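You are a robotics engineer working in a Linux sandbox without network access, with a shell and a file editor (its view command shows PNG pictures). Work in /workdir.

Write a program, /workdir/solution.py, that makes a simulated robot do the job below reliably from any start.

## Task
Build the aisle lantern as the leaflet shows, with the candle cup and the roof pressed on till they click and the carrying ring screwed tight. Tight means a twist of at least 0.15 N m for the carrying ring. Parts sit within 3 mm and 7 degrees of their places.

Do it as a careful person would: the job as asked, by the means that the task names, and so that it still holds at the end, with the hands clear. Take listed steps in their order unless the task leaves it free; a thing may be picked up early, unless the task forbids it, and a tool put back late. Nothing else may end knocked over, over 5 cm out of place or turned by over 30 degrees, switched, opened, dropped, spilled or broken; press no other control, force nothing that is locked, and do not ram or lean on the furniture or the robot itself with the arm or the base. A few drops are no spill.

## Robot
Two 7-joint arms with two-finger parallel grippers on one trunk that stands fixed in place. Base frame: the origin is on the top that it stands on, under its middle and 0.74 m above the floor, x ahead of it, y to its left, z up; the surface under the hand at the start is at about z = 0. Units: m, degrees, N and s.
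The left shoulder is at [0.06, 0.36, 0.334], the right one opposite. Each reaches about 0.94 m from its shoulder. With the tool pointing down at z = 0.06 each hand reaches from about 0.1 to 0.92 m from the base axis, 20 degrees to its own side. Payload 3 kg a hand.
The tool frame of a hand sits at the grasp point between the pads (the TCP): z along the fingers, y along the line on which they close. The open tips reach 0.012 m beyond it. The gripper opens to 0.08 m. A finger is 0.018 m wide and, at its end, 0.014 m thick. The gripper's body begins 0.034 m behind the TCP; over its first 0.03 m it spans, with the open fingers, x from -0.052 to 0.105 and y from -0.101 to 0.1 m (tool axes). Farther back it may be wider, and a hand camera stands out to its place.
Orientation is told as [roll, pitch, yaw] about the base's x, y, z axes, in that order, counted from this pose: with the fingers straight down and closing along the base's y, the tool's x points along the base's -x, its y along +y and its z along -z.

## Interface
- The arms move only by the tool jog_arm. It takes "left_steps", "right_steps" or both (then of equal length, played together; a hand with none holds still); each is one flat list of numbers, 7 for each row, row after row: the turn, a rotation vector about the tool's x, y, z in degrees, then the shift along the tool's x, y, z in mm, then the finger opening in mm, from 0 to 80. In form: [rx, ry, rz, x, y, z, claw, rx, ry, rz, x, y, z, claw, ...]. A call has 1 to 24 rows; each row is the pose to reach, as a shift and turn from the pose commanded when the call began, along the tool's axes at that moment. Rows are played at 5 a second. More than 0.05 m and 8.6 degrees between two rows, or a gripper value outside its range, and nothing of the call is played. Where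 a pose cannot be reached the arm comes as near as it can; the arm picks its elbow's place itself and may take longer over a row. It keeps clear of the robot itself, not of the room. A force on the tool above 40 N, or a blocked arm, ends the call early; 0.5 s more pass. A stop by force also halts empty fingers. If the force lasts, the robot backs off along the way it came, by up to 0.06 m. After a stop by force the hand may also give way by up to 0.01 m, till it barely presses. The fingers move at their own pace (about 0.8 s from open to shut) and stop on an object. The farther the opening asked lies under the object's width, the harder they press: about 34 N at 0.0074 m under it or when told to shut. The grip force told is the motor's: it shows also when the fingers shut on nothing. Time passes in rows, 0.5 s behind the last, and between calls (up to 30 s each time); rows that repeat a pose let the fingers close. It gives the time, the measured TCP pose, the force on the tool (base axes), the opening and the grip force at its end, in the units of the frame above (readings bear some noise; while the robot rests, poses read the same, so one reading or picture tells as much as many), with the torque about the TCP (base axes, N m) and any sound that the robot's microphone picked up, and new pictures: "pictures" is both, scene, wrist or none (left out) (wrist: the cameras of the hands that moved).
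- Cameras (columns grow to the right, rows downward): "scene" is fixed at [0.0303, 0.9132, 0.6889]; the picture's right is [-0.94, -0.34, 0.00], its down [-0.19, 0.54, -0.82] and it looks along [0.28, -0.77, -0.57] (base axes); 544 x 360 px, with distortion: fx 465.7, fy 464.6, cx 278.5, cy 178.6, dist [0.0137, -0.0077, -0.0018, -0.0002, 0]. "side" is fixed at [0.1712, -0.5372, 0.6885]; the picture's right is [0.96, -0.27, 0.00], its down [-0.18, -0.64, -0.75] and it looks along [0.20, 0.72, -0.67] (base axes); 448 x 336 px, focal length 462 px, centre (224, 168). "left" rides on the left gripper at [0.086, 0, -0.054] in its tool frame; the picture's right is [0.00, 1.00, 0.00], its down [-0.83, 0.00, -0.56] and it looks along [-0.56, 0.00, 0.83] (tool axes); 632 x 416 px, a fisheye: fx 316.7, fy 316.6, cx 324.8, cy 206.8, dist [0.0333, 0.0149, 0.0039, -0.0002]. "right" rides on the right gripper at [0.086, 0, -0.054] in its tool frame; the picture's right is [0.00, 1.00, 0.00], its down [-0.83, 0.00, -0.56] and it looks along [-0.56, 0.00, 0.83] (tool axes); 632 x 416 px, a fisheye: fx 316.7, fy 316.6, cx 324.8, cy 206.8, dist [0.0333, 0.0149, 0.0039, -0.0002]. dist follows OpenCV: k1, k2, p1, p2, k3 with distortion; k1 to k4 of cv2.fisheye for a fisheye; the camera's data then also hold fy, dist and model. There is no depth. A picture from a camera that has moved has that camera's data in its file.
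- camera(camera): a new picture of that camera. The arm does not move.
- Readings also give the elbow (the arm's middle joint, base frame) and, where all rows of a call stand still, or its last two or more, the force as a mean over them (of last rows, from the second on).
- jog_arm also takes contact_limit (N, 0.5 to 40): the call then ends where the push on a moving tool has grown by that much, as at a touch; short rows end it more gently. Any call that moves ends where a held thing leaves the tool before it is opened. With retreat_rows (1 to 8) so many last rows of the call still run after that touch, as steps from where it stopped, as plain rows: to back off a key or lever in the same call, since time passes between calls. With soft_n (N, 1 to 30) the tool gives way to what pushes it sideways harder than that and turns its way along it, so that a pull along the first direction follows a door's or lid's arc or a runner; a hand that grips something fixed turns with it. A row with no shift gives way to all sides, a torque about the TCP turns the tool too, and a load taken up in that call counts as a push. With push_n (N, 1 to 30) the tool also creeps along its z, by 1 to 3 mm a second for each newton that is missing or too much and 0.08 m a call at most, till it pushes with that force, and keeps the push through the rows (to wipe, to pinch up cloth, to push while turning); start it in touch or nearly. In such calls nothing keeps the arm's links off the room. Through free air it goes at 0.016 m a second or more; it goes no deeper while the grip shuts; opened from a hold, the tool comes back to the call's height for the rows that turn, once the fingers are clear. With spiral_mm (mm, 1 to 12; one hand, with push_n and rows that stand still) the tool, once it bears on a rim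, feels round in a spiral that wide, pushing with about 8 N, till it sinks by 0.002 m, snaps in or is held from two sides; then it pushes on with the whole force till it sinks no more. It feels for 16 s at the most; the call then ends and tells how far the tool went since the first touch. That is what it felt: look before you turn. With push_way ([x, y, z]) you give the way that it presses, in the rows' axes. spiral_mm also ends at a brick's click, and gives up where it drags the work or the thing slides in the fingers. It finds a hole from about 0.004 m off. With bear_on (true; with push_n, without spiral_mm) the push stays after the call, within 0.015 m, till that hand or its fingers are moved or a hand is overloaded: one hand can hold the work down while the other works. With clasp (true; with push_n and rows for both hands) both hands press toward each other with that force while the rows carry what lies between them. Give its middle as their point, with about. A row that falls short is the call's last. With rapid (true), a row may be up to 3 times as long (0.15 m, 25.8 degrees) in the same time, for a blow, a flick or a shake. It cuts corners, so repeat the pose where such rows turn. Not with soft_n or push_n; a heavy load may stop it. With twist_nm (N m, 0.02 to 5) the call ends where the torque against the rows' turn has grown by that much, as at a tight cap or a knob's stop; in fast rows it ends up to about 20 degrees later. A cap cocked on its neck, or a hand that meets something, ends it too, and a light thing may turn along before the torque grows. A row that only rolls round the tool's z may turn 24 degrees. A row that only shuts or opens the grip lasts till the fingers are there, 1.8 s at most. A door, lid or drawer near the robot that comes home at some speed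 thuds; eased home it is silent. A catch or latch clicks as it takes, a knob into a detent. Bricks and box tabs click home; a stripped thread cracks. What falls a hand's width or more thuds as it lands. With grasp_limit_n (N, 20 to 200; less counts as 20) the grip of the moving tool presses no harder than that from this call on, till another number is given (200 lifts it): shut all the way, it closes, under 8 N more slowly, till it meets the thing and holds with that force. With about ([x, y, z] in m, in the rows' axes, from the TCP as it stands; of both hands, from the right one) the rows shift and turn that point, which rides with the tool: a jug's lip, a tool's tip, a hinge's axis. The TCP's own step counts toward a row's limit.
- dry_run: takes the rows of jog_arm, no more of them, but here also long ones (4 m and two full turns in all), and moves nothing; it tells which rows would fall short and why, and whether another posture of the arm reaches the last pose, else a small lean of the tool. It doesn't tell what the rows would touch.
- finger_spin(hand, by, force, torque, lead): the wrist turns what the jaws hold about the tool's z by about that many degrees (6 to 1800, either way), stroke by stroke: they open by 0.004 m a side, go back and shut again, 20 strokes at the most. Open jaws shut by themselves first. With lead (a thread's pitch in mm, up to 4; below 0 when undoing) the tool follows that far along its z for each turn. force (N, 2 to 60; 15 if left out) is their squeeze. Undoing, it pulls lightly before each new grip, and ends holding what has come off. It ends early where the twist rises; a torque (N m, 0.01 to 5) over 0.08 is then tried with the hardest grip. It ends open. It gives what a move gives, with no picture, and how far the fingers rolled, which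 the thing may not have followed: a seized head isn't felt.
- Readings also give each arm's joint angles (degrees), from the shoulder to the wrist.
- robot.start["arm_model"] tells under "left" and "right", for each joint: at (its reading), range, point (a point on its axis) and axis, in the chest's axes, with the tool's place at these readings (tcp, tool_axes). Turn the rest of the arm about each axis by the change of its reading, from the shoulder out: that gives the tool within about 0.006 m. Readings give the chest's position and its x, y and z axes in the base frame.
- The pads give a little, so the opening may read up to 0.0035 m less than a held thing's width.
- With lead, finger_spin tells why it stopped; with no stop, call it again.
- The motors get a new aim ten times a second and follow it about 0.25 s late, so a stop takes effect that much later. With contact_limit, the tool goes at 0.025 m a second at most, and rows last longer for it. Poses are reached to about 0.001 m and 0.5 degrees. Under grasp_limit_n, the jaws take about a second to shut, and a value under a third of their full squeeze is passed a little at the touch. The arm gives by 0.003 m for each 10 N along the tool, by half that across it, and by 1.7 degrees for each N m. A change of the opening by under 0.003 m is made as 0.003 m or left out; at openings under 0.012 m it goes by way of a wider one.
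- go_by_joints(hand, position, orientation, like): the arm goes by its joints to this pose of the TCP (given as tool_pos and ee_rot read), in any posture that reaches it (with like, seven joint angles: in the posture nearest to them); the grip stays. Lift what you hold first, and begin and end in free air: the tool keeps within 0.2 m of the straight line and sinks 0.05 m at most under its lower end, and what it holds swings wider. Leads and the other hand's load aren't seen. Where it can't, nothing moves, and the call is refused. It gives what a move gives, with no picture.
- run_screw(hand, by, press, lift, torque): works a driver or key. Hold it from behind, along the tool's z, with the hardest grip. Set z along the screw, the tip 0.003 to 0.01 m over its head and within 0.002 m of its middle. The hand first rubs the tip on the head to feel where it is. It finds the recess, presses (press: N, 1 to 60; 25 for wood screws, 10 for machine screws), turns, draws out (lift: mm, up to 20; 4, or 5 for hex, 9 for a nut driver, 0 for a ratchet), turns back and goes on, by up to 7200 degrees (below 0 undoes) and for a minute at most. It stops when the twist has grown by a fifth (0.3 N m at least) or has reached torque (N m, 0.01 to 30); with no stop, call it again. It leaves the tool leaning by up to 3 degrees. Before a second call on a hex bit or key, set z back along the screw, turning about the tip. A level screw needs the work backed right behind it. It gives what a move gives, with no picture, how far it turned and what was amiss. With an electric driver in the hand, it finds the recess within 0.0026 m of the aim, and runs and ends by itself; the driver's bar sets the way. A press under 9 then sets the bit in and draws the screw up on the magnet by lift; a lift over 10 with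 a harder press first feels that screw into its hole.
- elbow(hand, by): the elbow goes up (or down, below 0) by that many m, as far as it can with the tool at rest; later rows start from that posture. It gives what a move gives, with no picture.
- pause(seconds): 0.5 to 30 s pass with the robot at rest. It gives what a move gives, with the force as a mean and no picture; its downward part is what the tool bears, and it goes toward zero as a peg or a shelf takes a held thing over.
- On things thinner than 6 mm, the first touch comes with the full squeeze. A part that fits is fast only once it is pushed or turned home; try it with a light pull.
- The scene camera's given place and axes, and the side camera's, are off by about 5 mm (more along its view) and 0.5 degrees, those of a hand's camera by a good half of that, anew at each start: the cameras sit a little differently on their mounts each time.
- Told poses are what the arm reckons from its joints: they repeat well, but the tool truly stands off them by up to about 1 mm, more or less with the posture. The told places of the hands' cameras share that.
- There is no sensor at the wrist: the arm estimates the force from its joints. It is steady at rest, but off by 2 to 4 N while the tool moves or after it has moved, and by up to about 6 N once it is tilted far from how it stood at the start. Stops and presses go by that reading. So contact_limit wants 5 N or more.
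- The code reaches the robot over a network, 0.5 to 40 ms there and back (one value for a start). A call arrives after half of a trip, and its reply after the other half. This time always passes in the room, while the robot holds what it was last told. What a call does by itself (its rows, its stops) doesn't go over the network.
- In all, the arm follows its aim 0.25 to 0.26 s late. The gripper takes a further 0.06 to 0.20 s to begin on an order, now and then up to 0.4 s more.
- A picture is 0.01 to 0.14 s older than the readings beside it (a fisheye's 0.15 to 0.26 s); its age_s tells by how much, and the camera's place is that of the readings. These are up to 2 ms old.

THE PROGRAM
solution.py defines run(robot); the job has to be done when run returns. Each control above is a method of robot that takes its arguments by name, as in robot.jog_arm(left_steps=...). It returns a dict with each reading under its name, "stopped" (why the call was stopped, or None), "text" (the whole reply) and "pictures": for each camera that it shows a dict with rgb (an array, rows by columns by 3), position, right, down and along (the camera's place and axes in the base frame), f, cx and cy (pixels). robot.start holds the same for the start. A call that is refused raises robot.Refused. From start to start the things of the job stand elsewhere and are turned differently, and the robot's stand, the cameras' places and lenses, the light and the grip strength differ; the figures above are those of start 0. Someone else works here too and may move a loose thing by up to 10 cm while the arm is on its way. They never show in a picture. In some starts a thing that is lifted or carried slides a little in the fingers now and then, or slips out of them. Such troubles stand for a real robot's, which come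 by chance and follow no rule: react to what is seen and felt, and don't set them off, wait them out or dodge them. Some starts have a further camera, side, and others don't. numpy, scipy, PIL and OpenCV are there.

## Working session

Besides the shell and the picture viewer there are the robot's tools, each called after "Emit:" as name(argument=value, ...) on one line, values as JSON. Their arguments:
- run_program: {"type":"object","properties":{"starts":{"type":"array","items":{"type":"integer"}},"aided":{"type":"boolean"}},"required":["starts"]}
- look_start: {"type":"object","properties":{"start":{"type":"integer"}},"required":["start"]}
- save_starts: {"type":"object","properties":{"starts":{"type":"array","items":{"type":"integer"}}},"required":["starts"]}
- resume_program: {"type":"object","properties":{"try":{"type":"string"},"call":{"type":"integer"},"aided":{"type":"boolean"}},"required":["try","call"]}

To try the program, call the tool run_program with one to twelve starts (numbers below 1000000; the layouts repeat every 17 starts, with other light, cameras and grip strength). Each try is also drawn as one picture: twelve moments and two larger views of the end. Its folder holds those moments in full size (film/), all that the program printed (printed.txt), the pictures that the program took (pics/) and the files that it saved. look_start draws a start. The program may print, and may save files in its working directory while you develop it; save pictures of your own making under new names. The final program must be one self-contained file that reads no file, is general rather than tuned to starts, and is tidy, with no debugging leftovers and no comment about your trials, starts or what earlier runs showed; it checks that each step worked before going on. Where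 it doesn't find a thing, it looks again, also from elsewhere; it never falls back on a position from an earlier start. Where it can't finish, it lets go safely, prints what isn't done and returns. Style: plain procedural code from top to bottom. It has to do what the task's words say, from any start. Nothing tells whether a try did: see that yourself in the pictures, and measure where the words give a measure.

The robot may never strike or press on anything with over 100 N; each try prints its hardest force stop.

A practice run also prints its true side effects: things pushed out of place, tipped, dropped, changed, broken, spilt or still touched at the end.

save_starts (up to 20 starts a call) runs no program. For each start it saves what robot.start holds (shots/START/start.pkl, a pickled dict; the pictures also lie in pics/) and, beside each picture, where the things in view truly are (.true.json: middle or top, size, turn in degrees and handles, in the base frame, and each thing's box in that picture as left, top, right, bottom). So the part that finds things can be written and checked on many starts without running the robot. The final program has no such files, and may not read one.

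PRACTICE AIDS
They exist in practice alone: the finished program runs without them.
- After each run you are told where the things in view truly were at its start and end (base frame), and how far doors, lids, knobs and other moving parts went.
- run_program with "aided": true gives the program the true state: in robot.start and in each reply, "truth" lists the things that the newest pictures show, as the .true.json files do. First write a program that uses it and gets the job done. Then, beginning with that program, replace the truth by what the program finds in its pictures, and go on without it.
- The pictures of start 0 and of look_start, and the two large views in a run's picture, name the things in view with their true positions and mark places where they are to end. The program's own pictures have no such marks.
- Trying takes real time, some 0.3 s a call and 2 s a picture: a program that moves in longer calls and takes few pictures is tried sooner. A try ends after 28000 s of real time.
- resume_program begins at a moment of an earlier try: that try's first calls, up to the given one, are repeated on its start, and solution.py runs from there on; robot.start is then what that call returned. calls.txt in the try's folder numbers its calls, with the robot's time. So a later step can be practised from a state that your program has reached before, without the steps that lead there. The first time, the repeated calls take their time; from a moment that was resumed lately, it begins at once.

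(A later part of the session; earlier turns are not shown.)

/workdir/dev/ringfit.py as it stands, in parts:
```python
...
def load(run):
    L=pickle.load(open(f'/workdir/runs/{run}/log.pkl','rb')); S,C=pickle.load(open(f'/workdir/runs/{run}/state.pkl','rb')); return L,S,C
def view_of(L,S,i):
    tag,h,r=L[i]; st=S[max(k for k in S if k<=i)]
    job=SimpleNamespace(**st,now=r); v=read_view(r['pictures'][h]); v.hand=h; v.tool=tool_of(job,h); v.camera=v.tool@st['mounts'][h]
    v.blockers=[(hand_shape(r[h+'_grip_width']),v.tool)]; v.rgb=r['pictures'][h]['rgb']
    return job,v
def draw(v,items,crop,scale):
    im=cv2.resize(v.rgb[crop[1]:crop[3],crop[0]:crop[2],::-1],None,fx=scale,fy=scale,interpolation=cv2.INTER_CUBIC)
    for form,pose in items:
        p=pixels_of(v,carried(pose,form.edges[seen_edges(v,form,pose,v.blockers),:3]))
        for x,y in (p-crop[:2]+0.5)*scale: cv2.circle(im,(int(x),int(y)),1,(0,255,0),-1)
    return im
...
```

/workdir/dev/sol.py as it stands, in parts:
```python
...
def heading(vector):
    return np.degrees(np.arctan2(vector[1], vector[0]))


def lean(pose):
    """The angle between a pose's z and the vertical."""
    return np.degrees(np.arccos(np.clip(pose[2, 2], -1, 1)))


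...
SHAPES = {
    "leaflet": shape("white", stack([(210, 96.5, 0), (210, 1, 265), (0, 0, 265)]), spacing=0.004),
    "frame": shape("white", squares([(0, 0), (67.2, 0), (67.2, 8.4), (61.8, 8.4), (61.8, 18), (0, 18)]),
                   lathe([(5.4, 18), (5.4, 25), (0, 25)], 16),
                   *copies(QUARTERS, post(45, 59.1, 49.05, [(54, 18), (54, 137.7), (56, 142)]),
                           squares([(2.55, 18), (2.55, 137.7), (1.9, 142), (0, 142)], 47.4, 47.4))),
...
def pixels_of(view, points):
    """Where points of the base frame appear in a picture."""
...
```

```bash
cd /workdir; cat src/p3_vision.py; cat dev/ringfit.py dev/harness.py
```

```text
# ---------------------------------------------------------------- pictures


def read_view(picture):
    """A picture with its camera's pose and lens."""
    camera = shift(*picture["position"])
    axes = np.column_stack([picture["right"], picture["down"], picture["along"]])
    camera[:3, :3] = Rotation.from_matrix(axes).as_matrix()
    rgb = cv2.GaussianBlur(picture["rgb"][:, :, :3].astype(np.float32) / 255, (0, 0), 0.7)
    return SimpleNamespace(
        camera=camera, lab=cv2.cvtColor(rgb, cv2.COLOR_RGB2Lab), centre=np.array([picture["cx"], picture["cy"]]),
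        focal=np.array([picture["f"], picture.get("fy", picture["f"])]), fisheye=picture.get("model") == "fisheye",
        dist=np.array(picture.get("dist", np.zeros(5)), float))


def fisheye_radius(view, angle):
    k, square = view.dist, angle * angle
    return angle * (1 + square * (k[0] + square * (k[1] + square * (k[2] + square * k[3]))))


def pixels_of(view, points):
    """Where points of the base frame appear in a picture."""
    x, y, z = np.moveaxis((points - view.camera[:3, 3]) @ view.camera[:3, :3], -1, 0)
    off = np.hypot(x, y) + 1e-12
    if view.fisheye:
        radius = fisheye_radius(view, np.minimum(np.arctan2(off, z), 1.6))
    else:
        slope = np.minimum(off / np.maximum(z, 1e-6), 1.5)
        radius = slope * (1 + slope ** 2 * (view.dist[0] + slope ** 2 * view.dist[1]))
    return np.stack([x, y], axis=-1) * (radius / off)[..., None] * view.focal + view.centre


def inside(view, pixels, margin=2):
    height, width = view.lab.shape[:2]
    return np.all((pixels >= margin) & (pixels <= [width - 1 - margin, height - 1 - margin]), axis=-1)


def sampled(image, pixels):
    """The image's values at pixels of any array shape."""
    flat = pixels.reshape(-1, 2).astype(np.float32)
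    padded = np.pad(flat, ((0, 1024 - len(flat) % 1024), (0, 0))).reshape(-1, 1024, 2)
    values = cv2.remap(image, padded, None, cv2.INTER_LINEAR, borderMode=cv2.BORDER_REPLICATE)
    return values.reshape(-1, *image.shape[2:])[:len(flat)].reshape(*pixels.shape[:-1], *image.shape[2:])


def table_colour(lab):
    hue = np.degrees(np.arctan2(lab[..., 2], lab[..., 1]))
    return (np.hypot(lab[..., 1], lab[..., 2]) > 0.22 * (lab[..., 0] + 16)) & (hue > -15) & (hue < 36)


def find_table(views):
    """The edges (normal, -offset) of the table top, and the plane (normal, offset) of the wall over its far edge."""
    ground = np.dstack(np.meshgrid(np.arange(-0.3, 1.2, 0.005), np.arange(-1, 1.2, 0.005), [0.0]))
    seen = np.zeros(ground.shape[:2], bool)
    for view in views:
        pixels = pixels_of(view, ground)
        steep = np.linalg.norm(ground - view.camera[:3, 3], axis=2) < 3 * view.camera[2, 3]
        seen |= ndimage.binary_opening(table_colour(sampled(view.lab, pixels)) & inside(view, pixels) & steep,
                                       iterations=3)
    labels = ndimage.label(seen)[0]
    table = ground[labels == np.argmax(np.bincount(labels[seen]))]
    normals = np.array([turn("z", angle)[:3, 0] for angle in np.arange(-65, 30, 0.5)])
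    offsets = np.percentile(table @ normals.T, 99.8, axis=0)
    best = np.argmax(np.sum(table @ normals.T > offsets - 0.02, axis=0))
    return ConvexHull(table[:, :2]).equations, np.r_[normals[best], offsets[best] + 0.003]


# ---------------------------------------------------------------- finding things by colour


def ramp(values, low, high):
    return np.clip((values - low) / (high - low), 0, 1)


def table_behind(view, table, blockers):
    """A mask of the pixels of a fisheye picture that have the table behind them and no blocker in front."""
    height, width = view.lab.shape[:2]
    flat = (np.dstack(np.meshgrid(np.arange(1.5, width, 4), np.arange(1.5, height, 4))) - view.centre) / view.focal
    angles = np.linspace(0, 1.6, 100)
    angle = np.interp(np.linalg.norm(flat, axis=2), fisheye_radius(view, angles), angles)[..., None]
    rays = np.dstack([unit(flat) * np.sin(angle), np.cos(angle)]).reshape(-1, 3) @ view.camera[:3, :3].T
    ground = view.camera[:3, 3] + rays * view.camera[2, 3] / np.maximum(-rays[:, 2:], 1e-3)
    mask = np.all(ground[:, :2] @ table[:, :2].T + table[:, 2] < 0, axis=1) & unhidden(view, ground, blockers)
    mask = cv2.resize(np.float32(mask.reshape(flat.shape[:2])), (width, height))
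    return np.pad(mask[1:-1, 1:-1], 1)


def colour_maps(view, counts):
    """For each colour a picture of two channels: how much a pixel has that colour, and how much it counts."""
    light, red, yellow = np.moveaxis(view.lab, 2, 0)
    chroma, hue = np.hypot(red, yellow) / (light + 16), np.degrees(np.arctan2(yellow, red))
    bare = table_colour(view.lab)
    paler = (light + 16) / (np.median(light[bare]) + 16 if bare.any() else 60)
    yellowish, glare = ramp(hue, 36, 50), ramp(light, 85, 93) * ramp(chroma, 0.3, 0.16)
    maps = {"white": (ramp(chroma - 0.1 * yellowish, 0.2, 0.12) * ramp(light, 25, 40), counts),
            "yellow": (yellowish * ramp(hue, 125, 110) * ramp(chroma, 0.16, 0.3), counts * (1 - 0.9 * glare)),
            "pink": (ramp(paler, 1, 1.4) * ramp(red - 0.8 * np.abs(yellow), -2, 2), counts)}
    return {colour: np.float32(np.dstack([values * weights, weights])) for colour, (values, weights) in maps.items()}


def colour_shares(views, form, poses, count, gap):
    """For each pose, how much of the thing's colour lies on its faces, and how much that far beyond its outline."""
    # An upright face of the candle has the colour of the table, so only those that look up tell where it is.
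    telling = (form.colour != "pink") | (form.faces[:, 3:] @ poses[0, 2, :3] > 0.6)
    faces, edges = form.faces[telling][:count], form.outline[:count]
    halo = edges[:, :3] + gap * unit(edges[:, 6:9] + edges[:, 9:])
    sums = np.tile([0.02, 0.06], (2, len(poses), 1))
    for view in views:
        rays = view.camera[:3, 3] - poses[:, :3, 3]
        near = (unit(rays)[:, 2] > 0.5) & inside(view, pixels_of(view, poses[:, :3, 3]), -100)
        if not near.any():
            continue
        eyes = np.einsum("na,nab->nb", rays[near], poses[near, :3, :3])
        front, first, second = (eyes @ rows[:, k:k + 3].T > np.sum(rows[:, :3] * rows[:, k:k + 3], axis=1)
                                for rows, k in ((faces, 3), (edges, 6), (edges, 9)))
        for total, points, shown in zip(sums, (faces[:, :3], halo), (front, first != second)):
            placed = points @ poses[near, :3, :3].transpose(0, 2, 1) + poses[near, None, :3, 3]
            values = np.einsum("nk,nkc->nc", shown, sampled(view.maps[form.colour], pixels_of(view, placed)))
            total[near] += values / (shown.sum(axis=1)[:, None] + 0.1) * unit(rays[near])[:, 2:] ** 4
    return sums[:, :, 0] / sums[:, :, 1]


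def likeness(views, form, poses, count=300, gap=0.005):
    return np.subtract(*colour_shares(views, form, poses, count, gap))


def search(views, form, rests, middle, reach, taken):
    """The three likeliest poses of a thing that lies as in one of the rests, but moved to within reach of the
    middle. It is not sought near the taken points."""
    size = min(extent for extent in (form.high - form.low)[:2] if extent > 0.01)
    spacing = max(size / 8, 0.007)
    centre = (form.low + form.high) / 2
    places = grid_of(middle, reach, spacing)
    places = places[cKDTree(taken[:, :2]).query(places)[0] > size / 3]
    turns = np.array([shift(*-carried(rest, centre)[:2]) @ rest for rest in rests])
    poses = np.repeat(turns[None], len(places), axis=0)
    poses[:, :, :2, 3] += places[:, None]
    poses = poses[np.argsort(-colour_shares(views, form, poses[:, 0], 16, spacing)[0])[:800]].reshape(-1, 4, 4)
    for samples in (32, 200):
        poses = poses[np.argsort(-likeness(views, form, poses, samples, spacing))[:400]]
    found = []
    while len(poses) and len(found) < 3:
        best = poses[0]
        poses = poses[np.linalg.norm(poses[:, :2, 3] - best[:2, 3], axis=1) > 0.6 * size]
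        for step in (spacing / 2, spacing / 4, 0.002, 0.001):
            pivot = shift(*carried(best, centre))
            nearby = np.array([pivot @ shift(x, y) @ turn("z", angle) @ inverse(pivot) @ best
                               for x, y in itertools.product((-step, 0, step), repeat=2)
                               for angle in ([0, -700 * step, 700 * step] if len(rests) > 1 else [0])])
            best = nearby[np.argmax(likeness(views, form, nearby, gap=max(1.5 * step, 0.005)))]
        found.append(best)
    return found


def grid_of(middle, reach, step):
    offsets = [np.arange(-half, half + step / 2, step) for half in np.broadcast_to(reach, 2)]
    return np.dstack(np.meshgrid(*offsets)).reshape(-1, 2) + middle


# ---------------------------------------------------------------- fitting shapes to edges

CHANNEL_WEIGHTS = np.array([1, 1.5, 1.5], np.float32)


def unhidden(view, points, blockers):
    """Which points the camera sees past the blockers, each a (shape, pose)."""
    free = np.ones(len(points), bool)
    for form, pose in blockers:
        if len(form.quads) == 0:
            continue
        back = inverse(pose)
        eye = carried(back, view.camera[:3, 3])
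        rays = carried(back, points) - eye
        middle = (form.low + form.high) / 2 - eye
        close = np.linalg.norm(np.cross(unit(rays), middle), axis=1) < np.linalg.norm(form.high - form.low) / 2
        depths = np.sum((form.quads[:, 0] - eye) * form.normals, axis=1)
        front = depths < 0
        if not (close.any() and front.any()):
            continue
        quads = form.quads[front] - eye
        hit = rays[close] @ form.normals[front].T < depths[front] - 1e-4
        for corner in range(4):
            hit &= rays[close] @ np.cross(quads[:, corner], quads[:, corner - 1]).T >= -1e-14
        free[close] &= ~hit.any(axis=1)
    return free


def seen_edges(view, form, pose, blockers=(), most=600):
    """Indices of the edge samples that show in the view."""
    rays = form.edges[:, :3] - carried(inverse(pose), view.camera[:3, 3])
    first, second = (np.sum(rays * form.edges[:, k:k + 3], axis=1) < 0 for k in (6, 9))
    sharp = np.sum(form.edges[:, 6:9] * form.edges[:, 9:], axis=1) < 0.83
    across = np.abs(np.sum(unit(rays) * form.edges[:, 3:6], axis=1)) < 0.97
    index = np.flatnonzero(((first != second) | (first & sharp)) & across)
    index = index[np.unique(np.linspace(0, len(index) - 1, min(most, len(index))).astype(int))]
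    points = carried(pose, form.edges[index, :3])
    return index[inside(view, pixels_of(view, points), 4) & unhidden(view, points, [(form, pose), *blockers])]


def edge_pixels(view, edges, pose):
    """The pixels of edge samples, and the directions across the edges there."""
    pixels = pixels_of(view, carried(pose, edges[:, :3]))
    along = unit(pixels_of(view, carried(pose, edges[:, :3] + 1e-4 * edges[:, 3:6])) - pixels)
    return pixels, along[:, ::-1] * [1, -1]


def edge_offsets(view, pixels, across, reach):
    """How far across from each pixel the likeliest edge lies, and how clear it is (0 to 1)."""
    steps = np.arange(-np.ceil(reach) - 1, np.ceil(reach) + 1.1, 0.5)
    along = across[:, ::-1] * [1, -1]
    places = pixels[:, None] + steps[:, None] * across[:, None]
    profile = sum(sampled(view.lab, places + side * along[:, None]) for side in (-1, 0, 1)) / 3 * CHANNEL_WEIGHTS
    slope = np.linalg.norm(profile[:, 2:] - profile[:, :-2], axis=2)
    before, here, after = slope[:, :-2], slope[:, 1:-1], slope[:, 2:]
    clear = here ** 2 / (here ** 2 + 9)
    merit = ((here >= before) & (here > after)) * np.sqrt(here) * clear * np.exp(-(steps[2:-2] / reach) ** 2 * 2)
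    best = np.arange(len(pixels)), np.argmax(merit, axis=1)
    fraction = (before - after)[best] / np.minimum((before - 2 * here + after)[best], -1e-6) / 2
    return steps[2:-2][best[1]] + np.clip(fraction, -0.5, 0.5) / 2, clear[best] * (merit[best] > 0)


def pixel_pull(view, points, across):
    """How many pixels across its edge each point moves per metre along each base axis."""
    here = pixels_of(view, points)
    return np.column_stack([np.sum((pixels_of(view, points + 1e-5 * axis) - here) * across, axis=1)
                            for axis in np.eye(3)]) / 1e-5


def fit(view, form, pose, about, spread, blockers=(), reaches=(6, 4, 3, 2, 2, 2)):
    """Moves a shape until its edges lie on those in the picture. Spread tells how far it may shift along and
    turn (radians) round the axes of the pose `about`. Returns the pose and the share of edges that match."""
    rest = inverse(about) @ pose
    step = np.zeros(6)
    match = 0.0
    for reach in reaches:
        frame = nudged(about, step)
        edges = form.edges[seen_edges(view, form, frame @ rest, blockers)]
        if len(edges) < 12:
            return pose, 0.0
        pixels, across = edge_pixels(view, edges, frame @ rest)
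        offsets, clear = edge_offsets(view, pixels, across, reach)
        pull = pixel_pull(view, carried(frame @ rest, edges[:, :3]), across) @ frame[:3, :3]
        effect = np.hstack([pull, np.cross(carried(rest, edges[:, :3]), pull)])
        change = np.zeros(6)
        for _ in range(4):
            weights = clear / (1 + ((offsets - effect @ change) / (0.3 * reach)) ** 2) ** 2
            change = np.linalg.solve(effect.T * weights @ effect + np.diag(1 / np.square(spread)),
                                     effect.T * weights @ offsets - step / np.square(spread))
        step += change
        match = np.mean(clear * np.exp(-((offsets - effect @ change) / 1.2) ** 2)) * min(1, len(edges) / 40)
    return nudged(about, step) @ rest, match


def best_fit(view, form, guesses, about, spread, blockers):
    """The pose and match of the best fit from several first guesses."""
    return max((fit(view, form, guess, about, spread, blockers) for guess in guesses), key=lambda result: result[1])


def fit_on_table(view, form, pose, blockers, may_turn=True):
    """Fits a thing that rests on something level: it may only shift, and turn round the vertical."""
    about = shift(*carried(pose, (form.low + form.high) / 2))
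    reach = np.clip(0.004 * view.focal[0] / distance(about, view.camera), 3, 9)
    spread = (0.01, 0.01, 1e-6, 1e-6, 1e-6, 0.2 if may_turn else 1e-6)
    return fit(view, form, pose, about, spread, blockers, (reach, reach, 4, 3, 2, 2))


def mount_by_fingers(view, width):
    """Where the camera truly sits on the hand, from where the finger pads show in its picture."""
    marks = finger_marks(width)
    slopes = np.sqrt(np.hypot(*np.gradient(view.lab[:, :, 0])))
    offsets = np.array([(x, y, z) for x, y in grid_of(np.zeros(2), 0.008, 0.0008) for z in np.arange(-0.02, 0.021, 0.0016)])
    points = carried(view.tool, marks.edges[::3, :3]) + (offsets @ view.camera[:3, :3].T)[:, None]
    scores = sampled(ndimage.gaussian_filter(slopes, 1), pixels_of(view, points)).mean(axis=1)
    guesses = [shift(*view.camera[:3, :3] @ offset) @ view.tool for offset in offsets[np.argsort(-scores)[:5]]]
    tool, match = best_fit(view, marks, guesses, view.camera, [0.01] * 3 + [0.005] * 3, ())
    return inverse(tool) @ view.camera, match


def tilt_of_camera(views, things):
    """The small turn about the fingers that makes one hand's views agree on where the things stand."""
    sightings = []
    for view, name in itertools.product(views, ("frame", "roof", "hood", "cup", "candle")):
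        if name in things and unit(view.camera[:3, 3] - things[name][:3, 3])[2] > 0.7:
            form = shape_of(name)
            pose, match = fit_on_table(view, form, things[name], view.blockers)
            if match > 0.45:
                sightings.append((name, view, carried(pose, (form.low + form.high) / 2)))

    def scatter(angles):
        places = {}
        for name, view, point in sightings:
            change = nudged(view.tool, np.r_[0, 0, 0, angles]) @ inverse(view.tool)
            eye, aim = carried(change, np.array([view.camera[:3, 3], point]))
            places.setdefault(name, []).append(eye + (aim - eye) * (point[2] - eye[2]) / (aim[2] - eye[2]))
        return np.concatenate([angles / [16, 16, 2]] + [np.ravel(group - np.mean(group, axis=0)) for group in places.values()])

    return nudged(np.eye(4), np.r_[0, 0, 0, least_squares(scatter, np.zeros(3), loss="cauchy", f_scale=0.001, gtol=1e-14).x])
import sys,pickle,numpy as np,cv2
import sol,truth
from sol import *
def load(run):
    L=pickle.load(open(f'/workdir/runs/{run}/log.pkl','rb')); S,C=pickle.load(open(f'/workdir/runs/{run}/state.pkl','rb')); return L,S,C
def view_of(L,S,i):
    tag,h,r=L[i]; st=S[max(k for k in S if k<=i)]
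    job=SimpleNamespace(**st,now=r); v=read_view(r['pictures'][h]); v.hand=h; v.tool=tool_of(job,h); v.camera=v.tool@st['mounts'][h]
    v.blockers=[(hand_shape(r[h+'_grip_width']),v.tool)]; v.rgb=r['pictures'][h]['rgb']
    return job,v
def draw(v,items,crop,scale):
    im=cv2.resize(v.rgb[crop[1]:crop[3],crop[0]:crop[2],::-1],None,fx=scale,fy=scale,interpolation=cv2.INTER_CUBIC)
    for form,pose in items:
        p=pixels_of(v,carried(pose,form.edges[seen_edges(v,form,pose,v.blockers),:3]))
        for x,y in (p-crop[:2]+0.5)*scale: cv2.circle(im,(int(x),int(y)),1,(0,255,0),-1)
    return im
if __name__=='__main__':
    ims=[]
    for run,i in (('024_start19',73),('024_start22',66),('024_start31',58)):
        L,S,C=load(run); job,v=view_of(L,S,i); pose=v.tool@job.held[v.hand].in_tool
        c=pixels_of(v,carried(pose,np.array([0,0,0.022]))).astype(int); crop=np.r_[c-[55,70],c+[55,70]]
        ims.append(np.vstack([draw(v,[],crop,4),draw(v,[(SHAPES['ring'],pose)],crop,4)]))
    cv2.imwrite('/workdir/view/s.png',np.hstack(ims))
def job_at(run,i,call=None):
    L,S,C=load(run); st=pickle.load(open(f'/workdir/shots/{int(run.split("start")[1])%17}/start.pkl','rb'))
    job=SimpleNamespace(**S[i],now=C[call-1][3] if call else L[i][2],arms={h:read_arm(st,h) for h in HANDS},robot=None)
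    return job
import pickle,time,sys,traceback,functools,numpy as np
import sol, truth
LIMIT=[1400]; LOG=[]; TAG=['']; TRUE={}; JOB=[None]; CALLS=[]
class Spy:
    def __init__(s,r,verbose=False):
        s._r=r; s.start=r.start; s.Refused=r.Refused; s.last=r.start; s.v=verbose; s.truth=[]; s.n=0
    def __getattr__(s,n):
        f=getattr(s._r,n)
        def call(**k):
            if s.last['time_s']>LIMIT[0]: raise RuntimeError('dev time limit')
            try: r=f(**k)
            except s.Refused: print('  [refused]',n,k.get('hand'),np.round(k.get('like',[])),np.round(k.get('position',[]),2),'from',np.round(s.last.get(str(k.get('hand'))+'_joint angles',[]))); raise
            s.n+=1
            if 'left_tool_pos' in r: s.last=r
            CALLS.append((TAG[0],n,k,{a:b for a,b in r.items() if a!='pictures'}))
            for c,p in (r.get('pictures') or {}).items():
                LOG.append((TAG[0],c,{**s.last,**r,'pictures':{c:p}}))
                s.truth=r.get('truth') or []
                TRUE.clear(); TRUE.update(truth.true_things(s.truth))
            if n=='go_by_joints' and 'like' in k:
                d=np.array(r[k['hand']+'_joint angles'])-k['like']
                if np.abs(d).max()>10: print('  [posture off]',k['hand'],np.round(k['like']),np.round(d))
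            if n in('jog_arm','go_by_joints','pause'):
                ex=[l[:150] for l in r['text'].split('\n') if l.startswith('heard') or 'out of reach' in l]
                if r.get('stopped') and 'as much as was asked' not in r['stopped']: ex.append(r['stopped'][:90])
                if ex and s.v: print(f'  [{s.n} t{r["time_s"]:.0f} {TAG[0]}]',ex)
            return r
        return call
def err(name,pose):
    c=[v for k,v in TRUE.items() if sol.kind_of(k)==sol.kind_of(name)]
    if not c: return ''
    t=min(c,key=lambda v:sol.distance(v,pose)); per=sol.PERIODS.get(sol.kind_of(name),0)
    if name=='ring': per=0
    d=(pose[:3,3]-t[:3,3])*1000; a=(sol.heading(pose[:3,0])-sol.heading(t[:3,0])+per/2)%per-per/2 if per else 0
    return f'err({d[0]:.1f},{d[1]:.1f},{d[2]:.1f};{a:.0f})'
def wrap(name,after=None,tag=None):
    f=getattr(sol,name)
    @functools.wraps(f)
    def g(*a,**k):
        old=TAG[0]
        if tag: TAG[0]=tag(*a,**k)
        try: r=f(*a,**k)
        finally: TAG[0]=old
        if after: after(r,*a,**k)
        return r
    setattr(sol,name,g)
STATE={}
def snap():
    j=JOB[0]
    if j is not None: STATE[len(LOG)-1]=pickle.loads(pickle.dumps({k:v for k,v in vars(j).items() if k not in('robot','now','arms')}))
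def instrument():
    def begun(r,*a): JOB[0]=r
    wrap('begin',begun)
    wrap('take_view',lambda r,*a:snap())
    def looked(r,job,hand,name,*a):
        an=sol.anchor_of(job,name); t=f'  #{len(LOG)-1} look {hand[0]} {an} moved {r*1000:.1f} {err(an,job.things[an])}'
        if hand in job.held:
            l=job.held[hand]; t+=f' | {l.name} {err(l.name,sol.tool_of(job,hand)@l.in_tool)}'
        print(t)
    wrap('look_for',looked)
    def took(r,job,name,plan): print(f'take {name} {plan.hand} cost {plan.cost:.1f} lean {180-sol.lean(plan.tool):.0f} ->',r,job.now[plan.hand+'_grip_width'],'t',job.now['time_s'])
    wrap('take',took,lambda job,name,plan:'take '+name)
    wrap('insert',None,lambda job,hand,*a:'ins '+job.held[hand].name)
    wrap('install',None,lambda job,name:name)
    wrap('right_pane',lambda r,*a:print('righted'),lambda job,name:'right '+name)
    wrap('put_down',lambda r,*a:print('put down'),lambda job,hand,*a:'put '+job.held[hand].name)
    wrap('hand_over',lambda r,*a:print('handed over'),lambda *a:'hand over'); wrap('screw_down',None,lambda *a:'screw')
    wrap('lower',lambda r,job,hand,seat:print(' lower',r,round(sol.height_of_load(job,hand)-seat[2,3],4),job.clicked))
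    wrap('push',lambda r,job,hand,f:print(' pushed',f,job.clicked,job.now[hand+'_ft_force']))
    wrap('let_go_of_ring',lambda r,job,hand:print(' stroke',round(job.screwed),round(r,2)))
    wrap('sight_ring',lambda r,job,taker,ring:print(' ring seen',np.round(sol.difference(ring,r),3)))
    wrap('slide_frame',lambda r,*a:print('slid frame'))
    wrap('find_again',lambda r,job,name:print('found again',name),lambda job,name:'find '+name)
def save(): pickle.dump(LOG,open('log.pkl','wb')); pickle.dump((STATE,CALLS),open('state.pkl','wb'))
def main(robot,fn=None):
    out=sys.stdout; sys.stdout=open('trace.txt','w',buffering=1)
    instrument(); t0=time.time(); spy=Spy(robot,True)
    try: (fn or sol.run)(spy)
    except Exception: traceback.print_exc(file=sys.stdout)
    print('END calls',spy.n,'pics',len(LOG),'sim',spy.last['time_s'],'real',round(time.time()-t0),'cpu',round(time.process_time()))
    save(); sys.stdout=out
def number(): 
    import os; return int(os.getcwd().split('start')[-1])
def survey(spy):
    job=sol.begin(spy); sol.persist(job,'survey'); return job
def drop(job,hand,rows,tilt=0,aside=np.zeros(3),roll=0):
    """lift at the usual pace and let go in the given row"""
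    load=job.held.pop(hand); T=job.aim[hand]
    R=[(sol.difference(T,sol.shift(*aside*(i>=2))@sol.shift(z=0.0175*min(i,8))@T@sol.turn('yx',(-tilt*min(i,8)/8,roll*min(i,8)/8))),0 if i<rows else min(0.08,load.width+0.005)) for i in range(1,11)]
    sol.jog(job,hand,R); job.things[load.name]=T@load.in_tool; job.now=job.robot.pause(seconds=2)
    sol.lose(job,load.name,'was dropped on purpose')
def true_state(name):
    out={}
    for l in LOG[-4:]:
        for t in l[2].get('truth') or []:
            if truth.NAMES.get(t['name'])==sol.kind_of(name) and (t['tilt']>5 or name not in sol.PANES): out[str(t['centre'])]=(t['centre'],t['yaw'],t['tilt'])
    return list(out.values())
def tumble(spy,steps=('frame','cup','candle','pane 1','pane 2')):
    job=survey(spy); rng=np.random.default_rng(number()); lift=sol.lift; count={}
    def bad_lift(job,hand):
        name=job.held[hand].name; n=count.get(name,0)
        tipped=sol.lean(job.things[name])>10
        if tipped: count[name]=9
        if n>=3 or tipped or name not in steps: return lift(job,hand)
        count[name]=n+1
        if name in sol.PANES:
            nb=min((p for p in job.rack[1:] if p!=name),key=lambda p:sol.distance(job.things[p],job.things[name]))
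            drop(job,hand,int(rng.integers(4,7)),aside=-sol.unit(job.things[nb][:3,3]-job.things[name][:3,3])*0.0008*(n+1))
        else: drop(job,hand,int(rng.integers(6,8)),50+5*n)
    sol.lift=bad_lift
    wrap('find_fallen',lambda r,job,name:print('FOUND',name,'lean',round(sol.lean(job.things[name])),'at',np.round(sol.carried(job.things[name],(sol.shape_of(name).low+sol.shape_of(name).high)/2),3),'head',round(sol.heading(job.things[name][:3,2])),true_state(name)))
    for step in steps:
        n=0
        def once(job,step,f=sol.do_step):
            f(job,step)
        if not sol.persist(job,step): print('GAVE UP',step,true_state(step)); break
```

```bash
cd /workdir/dev; export OMP_NUM_THREADS=1; cat > t_tmp.py <<'E'
from ringfit import *
L,S,C=load('035_start116')
ims=[]
for i in (10,11,12,13,14,15,32,33,34,35,36,38):
    job,v=view_of(L,S,i)
    nxt=S[min(k for k in S if k>i)]['things']
    pose=nxt['cup']
    c=pixels_of(v,np.array([0.582,0.238,0.02])).astype(int); c=np.clip(c,[90,80],[632-90,416-80]); crop=np.r_[c-[90,80],c+[90,80]]
    im=draw(v,[(SHAPES['cup'],pose)],crop,2); cv2.putText(im,str(i),(5,20),0,0.7,(255,255,255),2); ims.append(im)
    print(i,L[i][0],L[i][1],np.round(pose[:3,3],3),round(lean(pose)),round(heading(pose[:3,2])))
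cv2.imwrite('/workdir/view/s.png',np.vstack([np.hstack(ims[k:k+4]) for k in (0,4,8)]))
E
python3 t_tmp.py
```

```text
10 find cup left [0.505 0.134 0.   ] 0 0
11 find cup left [0.505 0.134 0.   ] 0 0
12 find cup left [0.505 0.134 0.   ] 0 0
13 find cup left [0.594 0.185 0.   ] 0 -31
14 take cup left [0.594 0.185 0.   ] 0 148
15 take cup left [0.594 0.185 0.   ] 0 0
32 take cup right [0.591 0.187 0.   ] 0 -37
33 take cup right [ 0.58   0.239 -0.   ] 0 9
34 take cup right [0.58 0.24 0.  ] 0 -39
35 take cup right [0.562 0.248 0.018] 80 -27
36 take cup left [0.583 0.239 0.   ] 0 131
38 take cup right [0.566 0.247 0.018] 80 -27
```

View /workdir/view/s.png

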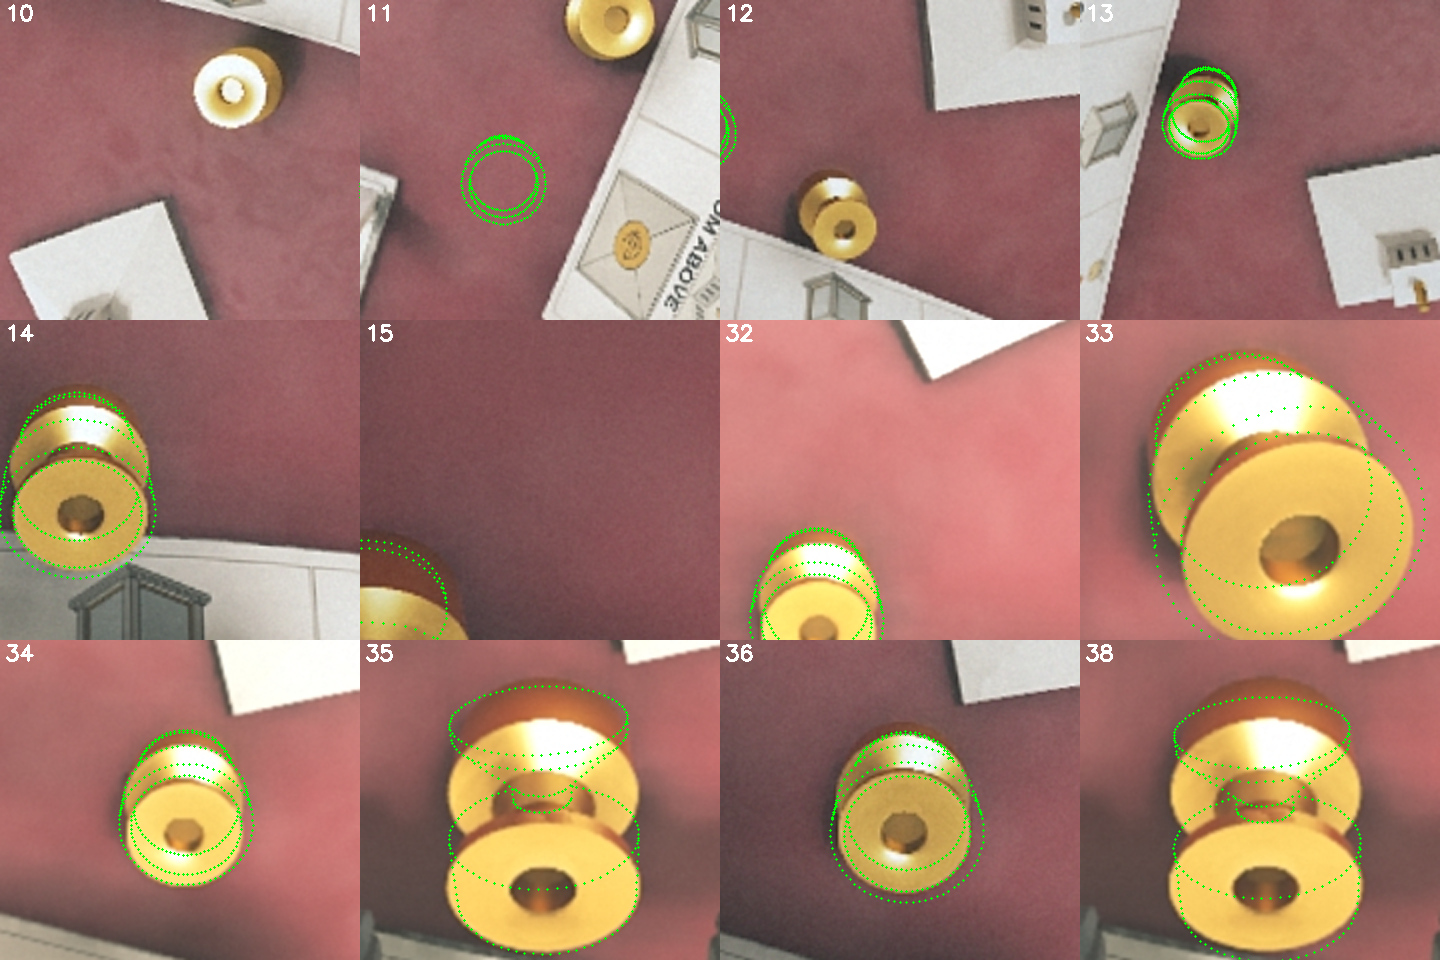

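```bash
cd /workdir; cat src/p1_basics.py src/p2_shapes.py
```

```text
"""Builds the aisle lantern: cup, candle, four panes, roof, hood and carrying ring.

Lengths are in metres and angles in degrees unless a name says otherwise. A pose is a 4x4 matrix.
"""
import itertools
import re
from contextlib import suppress
from types import SimpleNamespace

import cv2
import numpy as np
from scipy import ndimage
from scipy.optimize import least_squares
from scipy.sparse.csgraph import dijkstra
from scipy.spatial import ConvexHull, cKDTree
from scipy.spatial.distance import cdist
from scipy.spatial.transform import Rotation

HANDS = ("left", "right")
OTHER = {"left": "right", "right": "left"}
PANES = ["pane 1", "pane 2", "pane 3", "pane 4"]


class Trouble(Exception):
    """A step did not work out."""


class NoWay(Trouble):
    """An arm cannot get to a posture."""


# ---------------------------------------------------------------- poses


def shift(x=0.0, y=0.0, z=0.0):
    pose = np.eye(4)
    pose[:3, 3] = x, y, z
    return pose


def turn(axes, angles):
    pose = np.eye(4)
    pose[:3, :3] = Rotation.from_euler(axes, angles, degrees=True).as_matrix()
    return pose


def inverse(pose):
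    return np.linalg.inv(pose)


def carried(pose, points):
    return points @ pose[:3, :3].T + pose[:3, 3]


def nudged(pose, step):
    """The pose shifted and turned (radians) along its own axes."""
    change = shift(*step[:3])
    change[:3, :3] = Rotation.from_rotvec(step[3:]).as_matrix()
    return pose @ change


def difference(pose, other):
    """The step with which nudged() takes one pose to the other."""
    change = inverse(pose) @ other
    return np.r_[change[:3, 3], Rotation.from_matrix(change[:3, :3]).as_rotvec()]


def distance(pose, other):
    return np.linalg.norm(pose[:3, 3] - other[:3, 3])


def heading(vector):
    return np.degrees(np.arctan2(vector[1], vector[0]))


def lean(pose):
    """The angle between a pose's z and the vertical."""
    return np.degrees(np.arccos(np.clip(pose[2, 2], -1, 1)))


def lies(pose):
    return lean(pose) > 20


def lies_flat(name, pose):
    return name in PANES and lean(pose) > 55


def unit(vectors):
    return vectors / (np.linalg.norm(vectors, axis=-1, keepdims=True) + 1e-15)


DOWN = turn("y", 180)


# ---------------------------------------------------------------- shapes of the things
# A shape is a set of surfaces, each a grid of corners: rows follow a profile from the bottom up,
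# columns go round it. Every thing has its origin in the middle of its foot.


def lathe(profile, sides=36):
    """The surface that a profile of (radius, height) in mm sweeps round z."""
    angles = np.arange(sides) * 2 * np.pi / sides
    return np.array([[(radius * np.cos(a), radius * np.sin(a), z) for a in angles] for radius, z in profile]) / 1000


def stack(levels, x=0, y=0):
    """The surface through rectangles of (half length, half width, height) round (x, y), all in mm."""
    return np.array([[(x + u * length, y + v * width, z) for u, v in ((1, 1), (-1, 1), (-1, -1), (1, -1))]
                     for length, width, z in levels]) / 1000


def squares(levels, x=0, y=0):
    return stack([(half, half, z) for half, z in levels], x, y)


def torus(radius, tube, height):
    angles = np.radians(np.arange(-180, 181, 30))
    profile = np.column_stack([radius + tube * np.cos(angles), tube * np.sin(angles)])
    return carried(shift(z=height / 1000) @ turn("x", 90), lathe(profile, 32))


def post(inner, outer, floor, levels):
    """A corner post with a groove in each of two sides; levels are (outer wall of the grooves, height)."""
    rows = [[(x, y, z) for x, y in ((outer, outer), (inner, outer), (inner, wall), (floor, wall), (floor, floor),
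                                    (wall, floor), (wall, inner), (outer, inner))] for wall, z in levels]
    return np.array(rows + [[(outer - 1, outer - 1, levels[-1][1])] * 8]) / 1000


def copies(angles, *grids):
    return [carried(turn("z", angle), grid) for angle in angles for grid in grids]


def edge_samples(starts, ends, normals, other_normals, spacing):
    """Rows of place, direction and the normals of both faces, spread along edges."""
    lengths = np.linalg.norm(ends - starts, axis=1)
    real = (lengths > 1e-5) & (np.sum(normals * other_normals, axis=1) < 0.9999)
    counts = np.where(real, np.maximum(1, np.round(lengths / spacing)), 0).astype(int)
    index = np.repeat(np.arange(len(counts)), counts)
    part = (np.arange(len(index)) - (np.cumsum(counts) - counts)[index] + 0.5) / counts[index]
    along = (ends - starts)[index]
    return np.hstack([starts[index] + part[:, None] * along, unit(along), normals[index], other_normals[index]])


def face_samples(quads, normals, spacing):
    """Rows of place and normal, spread over faces."""
    rows = []
    for (a, b, c, d), normal in zip(quads, normals):
        counts = [int(np.linalg.norm(side) / spacing) + 1 for side in ((b - a + c - d) / 2, d - a)]
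        u, v = (w.reshape(-1, 1) for w in np.meshgrid(*[(np.arange(n) + 0.5) / n for n in counts]))
        places = (1 - v) * (a + u * (b - a)) + v * (d + u * (c - d))
        rows.append(np.hstack([places, np.tile(normal, (len(places), 1))]))
    return np.vstack(rows)


def shape(colour, *grids, spacing=0.002):
    """Samples of the edges and faces of some surfaces, and a thinned shell of points for collision checks."""
    edges, all_quads, all_normals = [], [], []
    for grid in grids:
        beside = np.roll(grid, -1, axis=1)
        quads = np.stack([grid[:-1], beside[:-1], beside[1:], grid[1:]], axis=2)
        normals = unit(np.cross(quads[:, :, 2] - quads[:, :, 0], quads[:, :, 3] - quads[:, :, 1]))
        for group in ((grid[1:-1], beside[1:-1], normals[:-1], normals[1:]),
                      (grid[:-1], grid[1:], np.roll(normals, 1, axis=1), normals)):
            edges.append(edge_samples(*(a.reshape(-1, 3) for a in group), spacing))
        all_quads.append(quads.reshape(-1, 4, 3))
        all_normals.append(normals.reshape(-1, 3))
    edges, quads, normals = np.vstack(edges), np.vstack(all_quads), np.vstack(all_normals)
    faces = face_samples(quads, normals, 4 * spacing)
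    points = np.vstack([edges[:, :3], faces[:, :3]])
    return SimpleNamespace(colour=colour, grids=grids, quads=quads, normals=normals, edges=edges,
                           outline=hull_edges(quads.reshape(-1, 3), spacing), faces=thinned(faces, 3 * spacing),
                           shell=thinned(points, 3 * spacing), low=points.min(axis=0), high=points.max(axis=0))


def hull_edges(corners, spacing):
    """Edge samples of the convex hull in random order, the sharp edges taken most often."""
    hull = ConvexHull(corners)
    normals = hull.equations[:, :3]
    edges = np.vstack([edge_samples(corners[hull.simplices[:, k - 1]], corners[hull.simplices[:, k - 2]], normals,
                                    normals[hull.neighbors[:, k]], spacing) for k in range(3)])
    bends = np.arccos(np.sum(edges[:, 6:9] * edges[:, 9:], axis=1))
    return np.random.default_rng(0).choice(edges, 600, p=bends / bends.sum())


def thinned(rows, spacing):
    """One of the rows from each cube of that size, in random order."""
    index = np.unique(np.floor(rows[:, :3] / spacing), axis=0, return_index=True)[1]
    return rows[np.random.default_rng(0).permutation(index)]


def hand_shape(width):
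    """The fingers and the gripper's body, a little larger than they are, in the tool frame."""
    finger = np.vstack([stack([(length, (outer - inner) / 2, z)], y=width * 500 + (outer + inner) / 2)
                        for length, inner, outer, z in ((13, 12, 36, -40), (12, 14, 30, -22), (10, 7, 17, -7.5),
                                                        (10, -0.5, 17, -7), (10, -0.5, 15.5, 11), (0, 7, 7, 11))])
    return shape("grey", *copies((0, 180), finger), stack([(25, 104, -70), (25, 104, -32), (0, 0, -32)]), spacing=0.01)


def finger_marks(width):
    """The edges of the finger pads that the hand's camera sees sharply, as a shape without faces."""
    lines = np.array([[(9, 1.5, 9.4), (9, 7.5, 9.4)], [(9, 9.3, -5), (9, 9.3, 7.5)], [(9, 14.3, -5), (9, 14.3, 7.5)],
                      [(-8, 7.8, -6.2), (7, 7.8, -6.2)], [(-7.3, 1.5, -6.2), (-7.3, 7, -6.2)]]) / 1000
    lines = np.vstack([(lines + [0, width / 2, 0]) * [1, side, 1] for side in (1, -1)])
    normals = [np.tile(normal, (len(lines), 1)) for normal in ((1.0, 0, 0), (0, 0, -1.0))]
    return SimpleNamespace(edges=edge_samples(lines[:, 0], lines[:, 1], *normals, 0.0005), quads=np.zeros((0, 4, 3)))


QUARTERS = (0, 90, 180, 270)
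SHAPES = {
    "leaflet": shape("white", stack([(210, 96.5, 0), (210, 1, 265), (0, 0, 265)]), spacing=0.004),
    "frame": shape("white", squares([(0, 0), (67.2, 0), (67.2, 8.4), (61.8, 8.4), (61.8, 18), (0, 18)]),
                   lathe([(5.4, 18), (5.4, 25), (0, 25)], 16),
                   *copies(QUARTERS, post(45, 59.1, 49.05, [(54, 18), (54, 137.7), (56, 142)]),
                           squares([(2.55, 18), (2.55, 137.7), (1.9, 142), (0, 142)], 47.4, 47.4))),
    "roof": shape("white", squares([(0, 0), (63.25, 0), (63.25, 11.2), (17.8, 49.7), (17.8, 68), (0, 68)]),
                  lathe([(3.9, 68), (3.9, 91.2), (0, 91.2)], 16)),
    "block": shape("yellow", stack([(0, 0, 0), (96, 40, 0), (96, 40, 31.7), (0, 0, 31.7)])),
    "hood": shape("yellow", lathe([(4.5, 0), (27.15, 0), (27.15, 9), (15.8, 12.1), (4.5, 12.1), (4.5, 0)])),
    "cup": shape("yellow", lathe([(0, 0), (19.05, 0), (19.05, 3), (6.65, 15.8), (6.65, 20), (22.25, 29), (22.25, 47.5),
                                  (18.3, 47.5), (18.3, 33), (0, 33)])),
    "ring": shape("yellow", lathe([(0, 10), (4.8, 10), (4.8, 0), (14, 0), (14, 11.2), (4.5, 21), (0, 21)]),
                  torus(15.1, 2.85, 36.6)),
    "candle": shape("pink", lathe([(0, 0), (18, 0), (18, 49.2), (0, 49.2)])),
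    "pane": shape("yellow", carried(shift(z=0.0615) @ turn("x", 90), stack(
        [(41.5, 54.5, -1.5), (48.5, 61.5, -1.5), (48.5, 61.5, 1.5), (41.5, 54.5, 1.5), (41.5, 54.5, -1.5)]))),
}
GLASS = shape("white", stack([(0, 0, 7), (41.5, 1.5, 7), (41.5, 1.5, 116), (0, 0, 116)]))
# After how many degrees round the vertical a thing on the table looks the same again; the others are round.
PERIODS = {"leaflet": 180, "frame": 90, "roof": 90, "block": 180, "pane": 180, "ring": 360}
# Where the panes stand in their block, and where in the frame.
SLOTS = [shift(x, 0, 0.008) @ turn("z", 90) for x in (-0.072, -0.024, 0.024, 0.072)]
GROOVES = [turn("z", angle) @ shift(0, 0.0518, 0.018) for angle in QUARTERS]
# A pane lying on the table with its head toward x, and where on the block it can lie with its head jutting out.
FLAT = shift(z=0.0015) @ turn("xz", (90, 90))
PERCHES = [turn("z", angle + side) @ shift(x, y, 0.0317) @ FLAT for side in (0, 180)
           for angle, x, y in ((0, 0.008, 0), (90, -0.03, 0), (90, -0.03, 0.045), (90, -0.03, -0.045))]


def kind_of(name):
    return name.split()[0]


def shape_of(name):
    return SHAPES[kind_of(name)]


def joined(members):
    """One shape from pairs of name and pose, in the colour of the first."""
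    return shape(shape_of(members[0][0]).colour,
                 *(carried(pose, grid) for name, pose in members for grid in shape_of(name).grids))


def ring_lying(roll):
    """The pose in which the ring rests on its nut and its loop, rolled that far round its own axis."""
    nut, loop = (grid.reshape(-1, 3) for grid in SHAPES["ring"].grids)
    poses = [turn("zx", (roll, tilt)) for tilt in np.arange(75, 115, 0.5)]
    pose = min(poses, key=lambda pose: abs(carried(pose, nut)[:, 2].min() - carried(pose, loop)[:, 2].min()))
    return shift(z=-carried(pose, nut)[:, 2].min()) @ pose


RING_RESTS = [ring_lying(roll) for roll in (0, 30, -30, 60, -60, 90)]
# How far a thing that has tipped over may lean: lying on its side, or propped on something.
TIPPED = {"candle": (90, 60, 35), "cup": (80,)}
```

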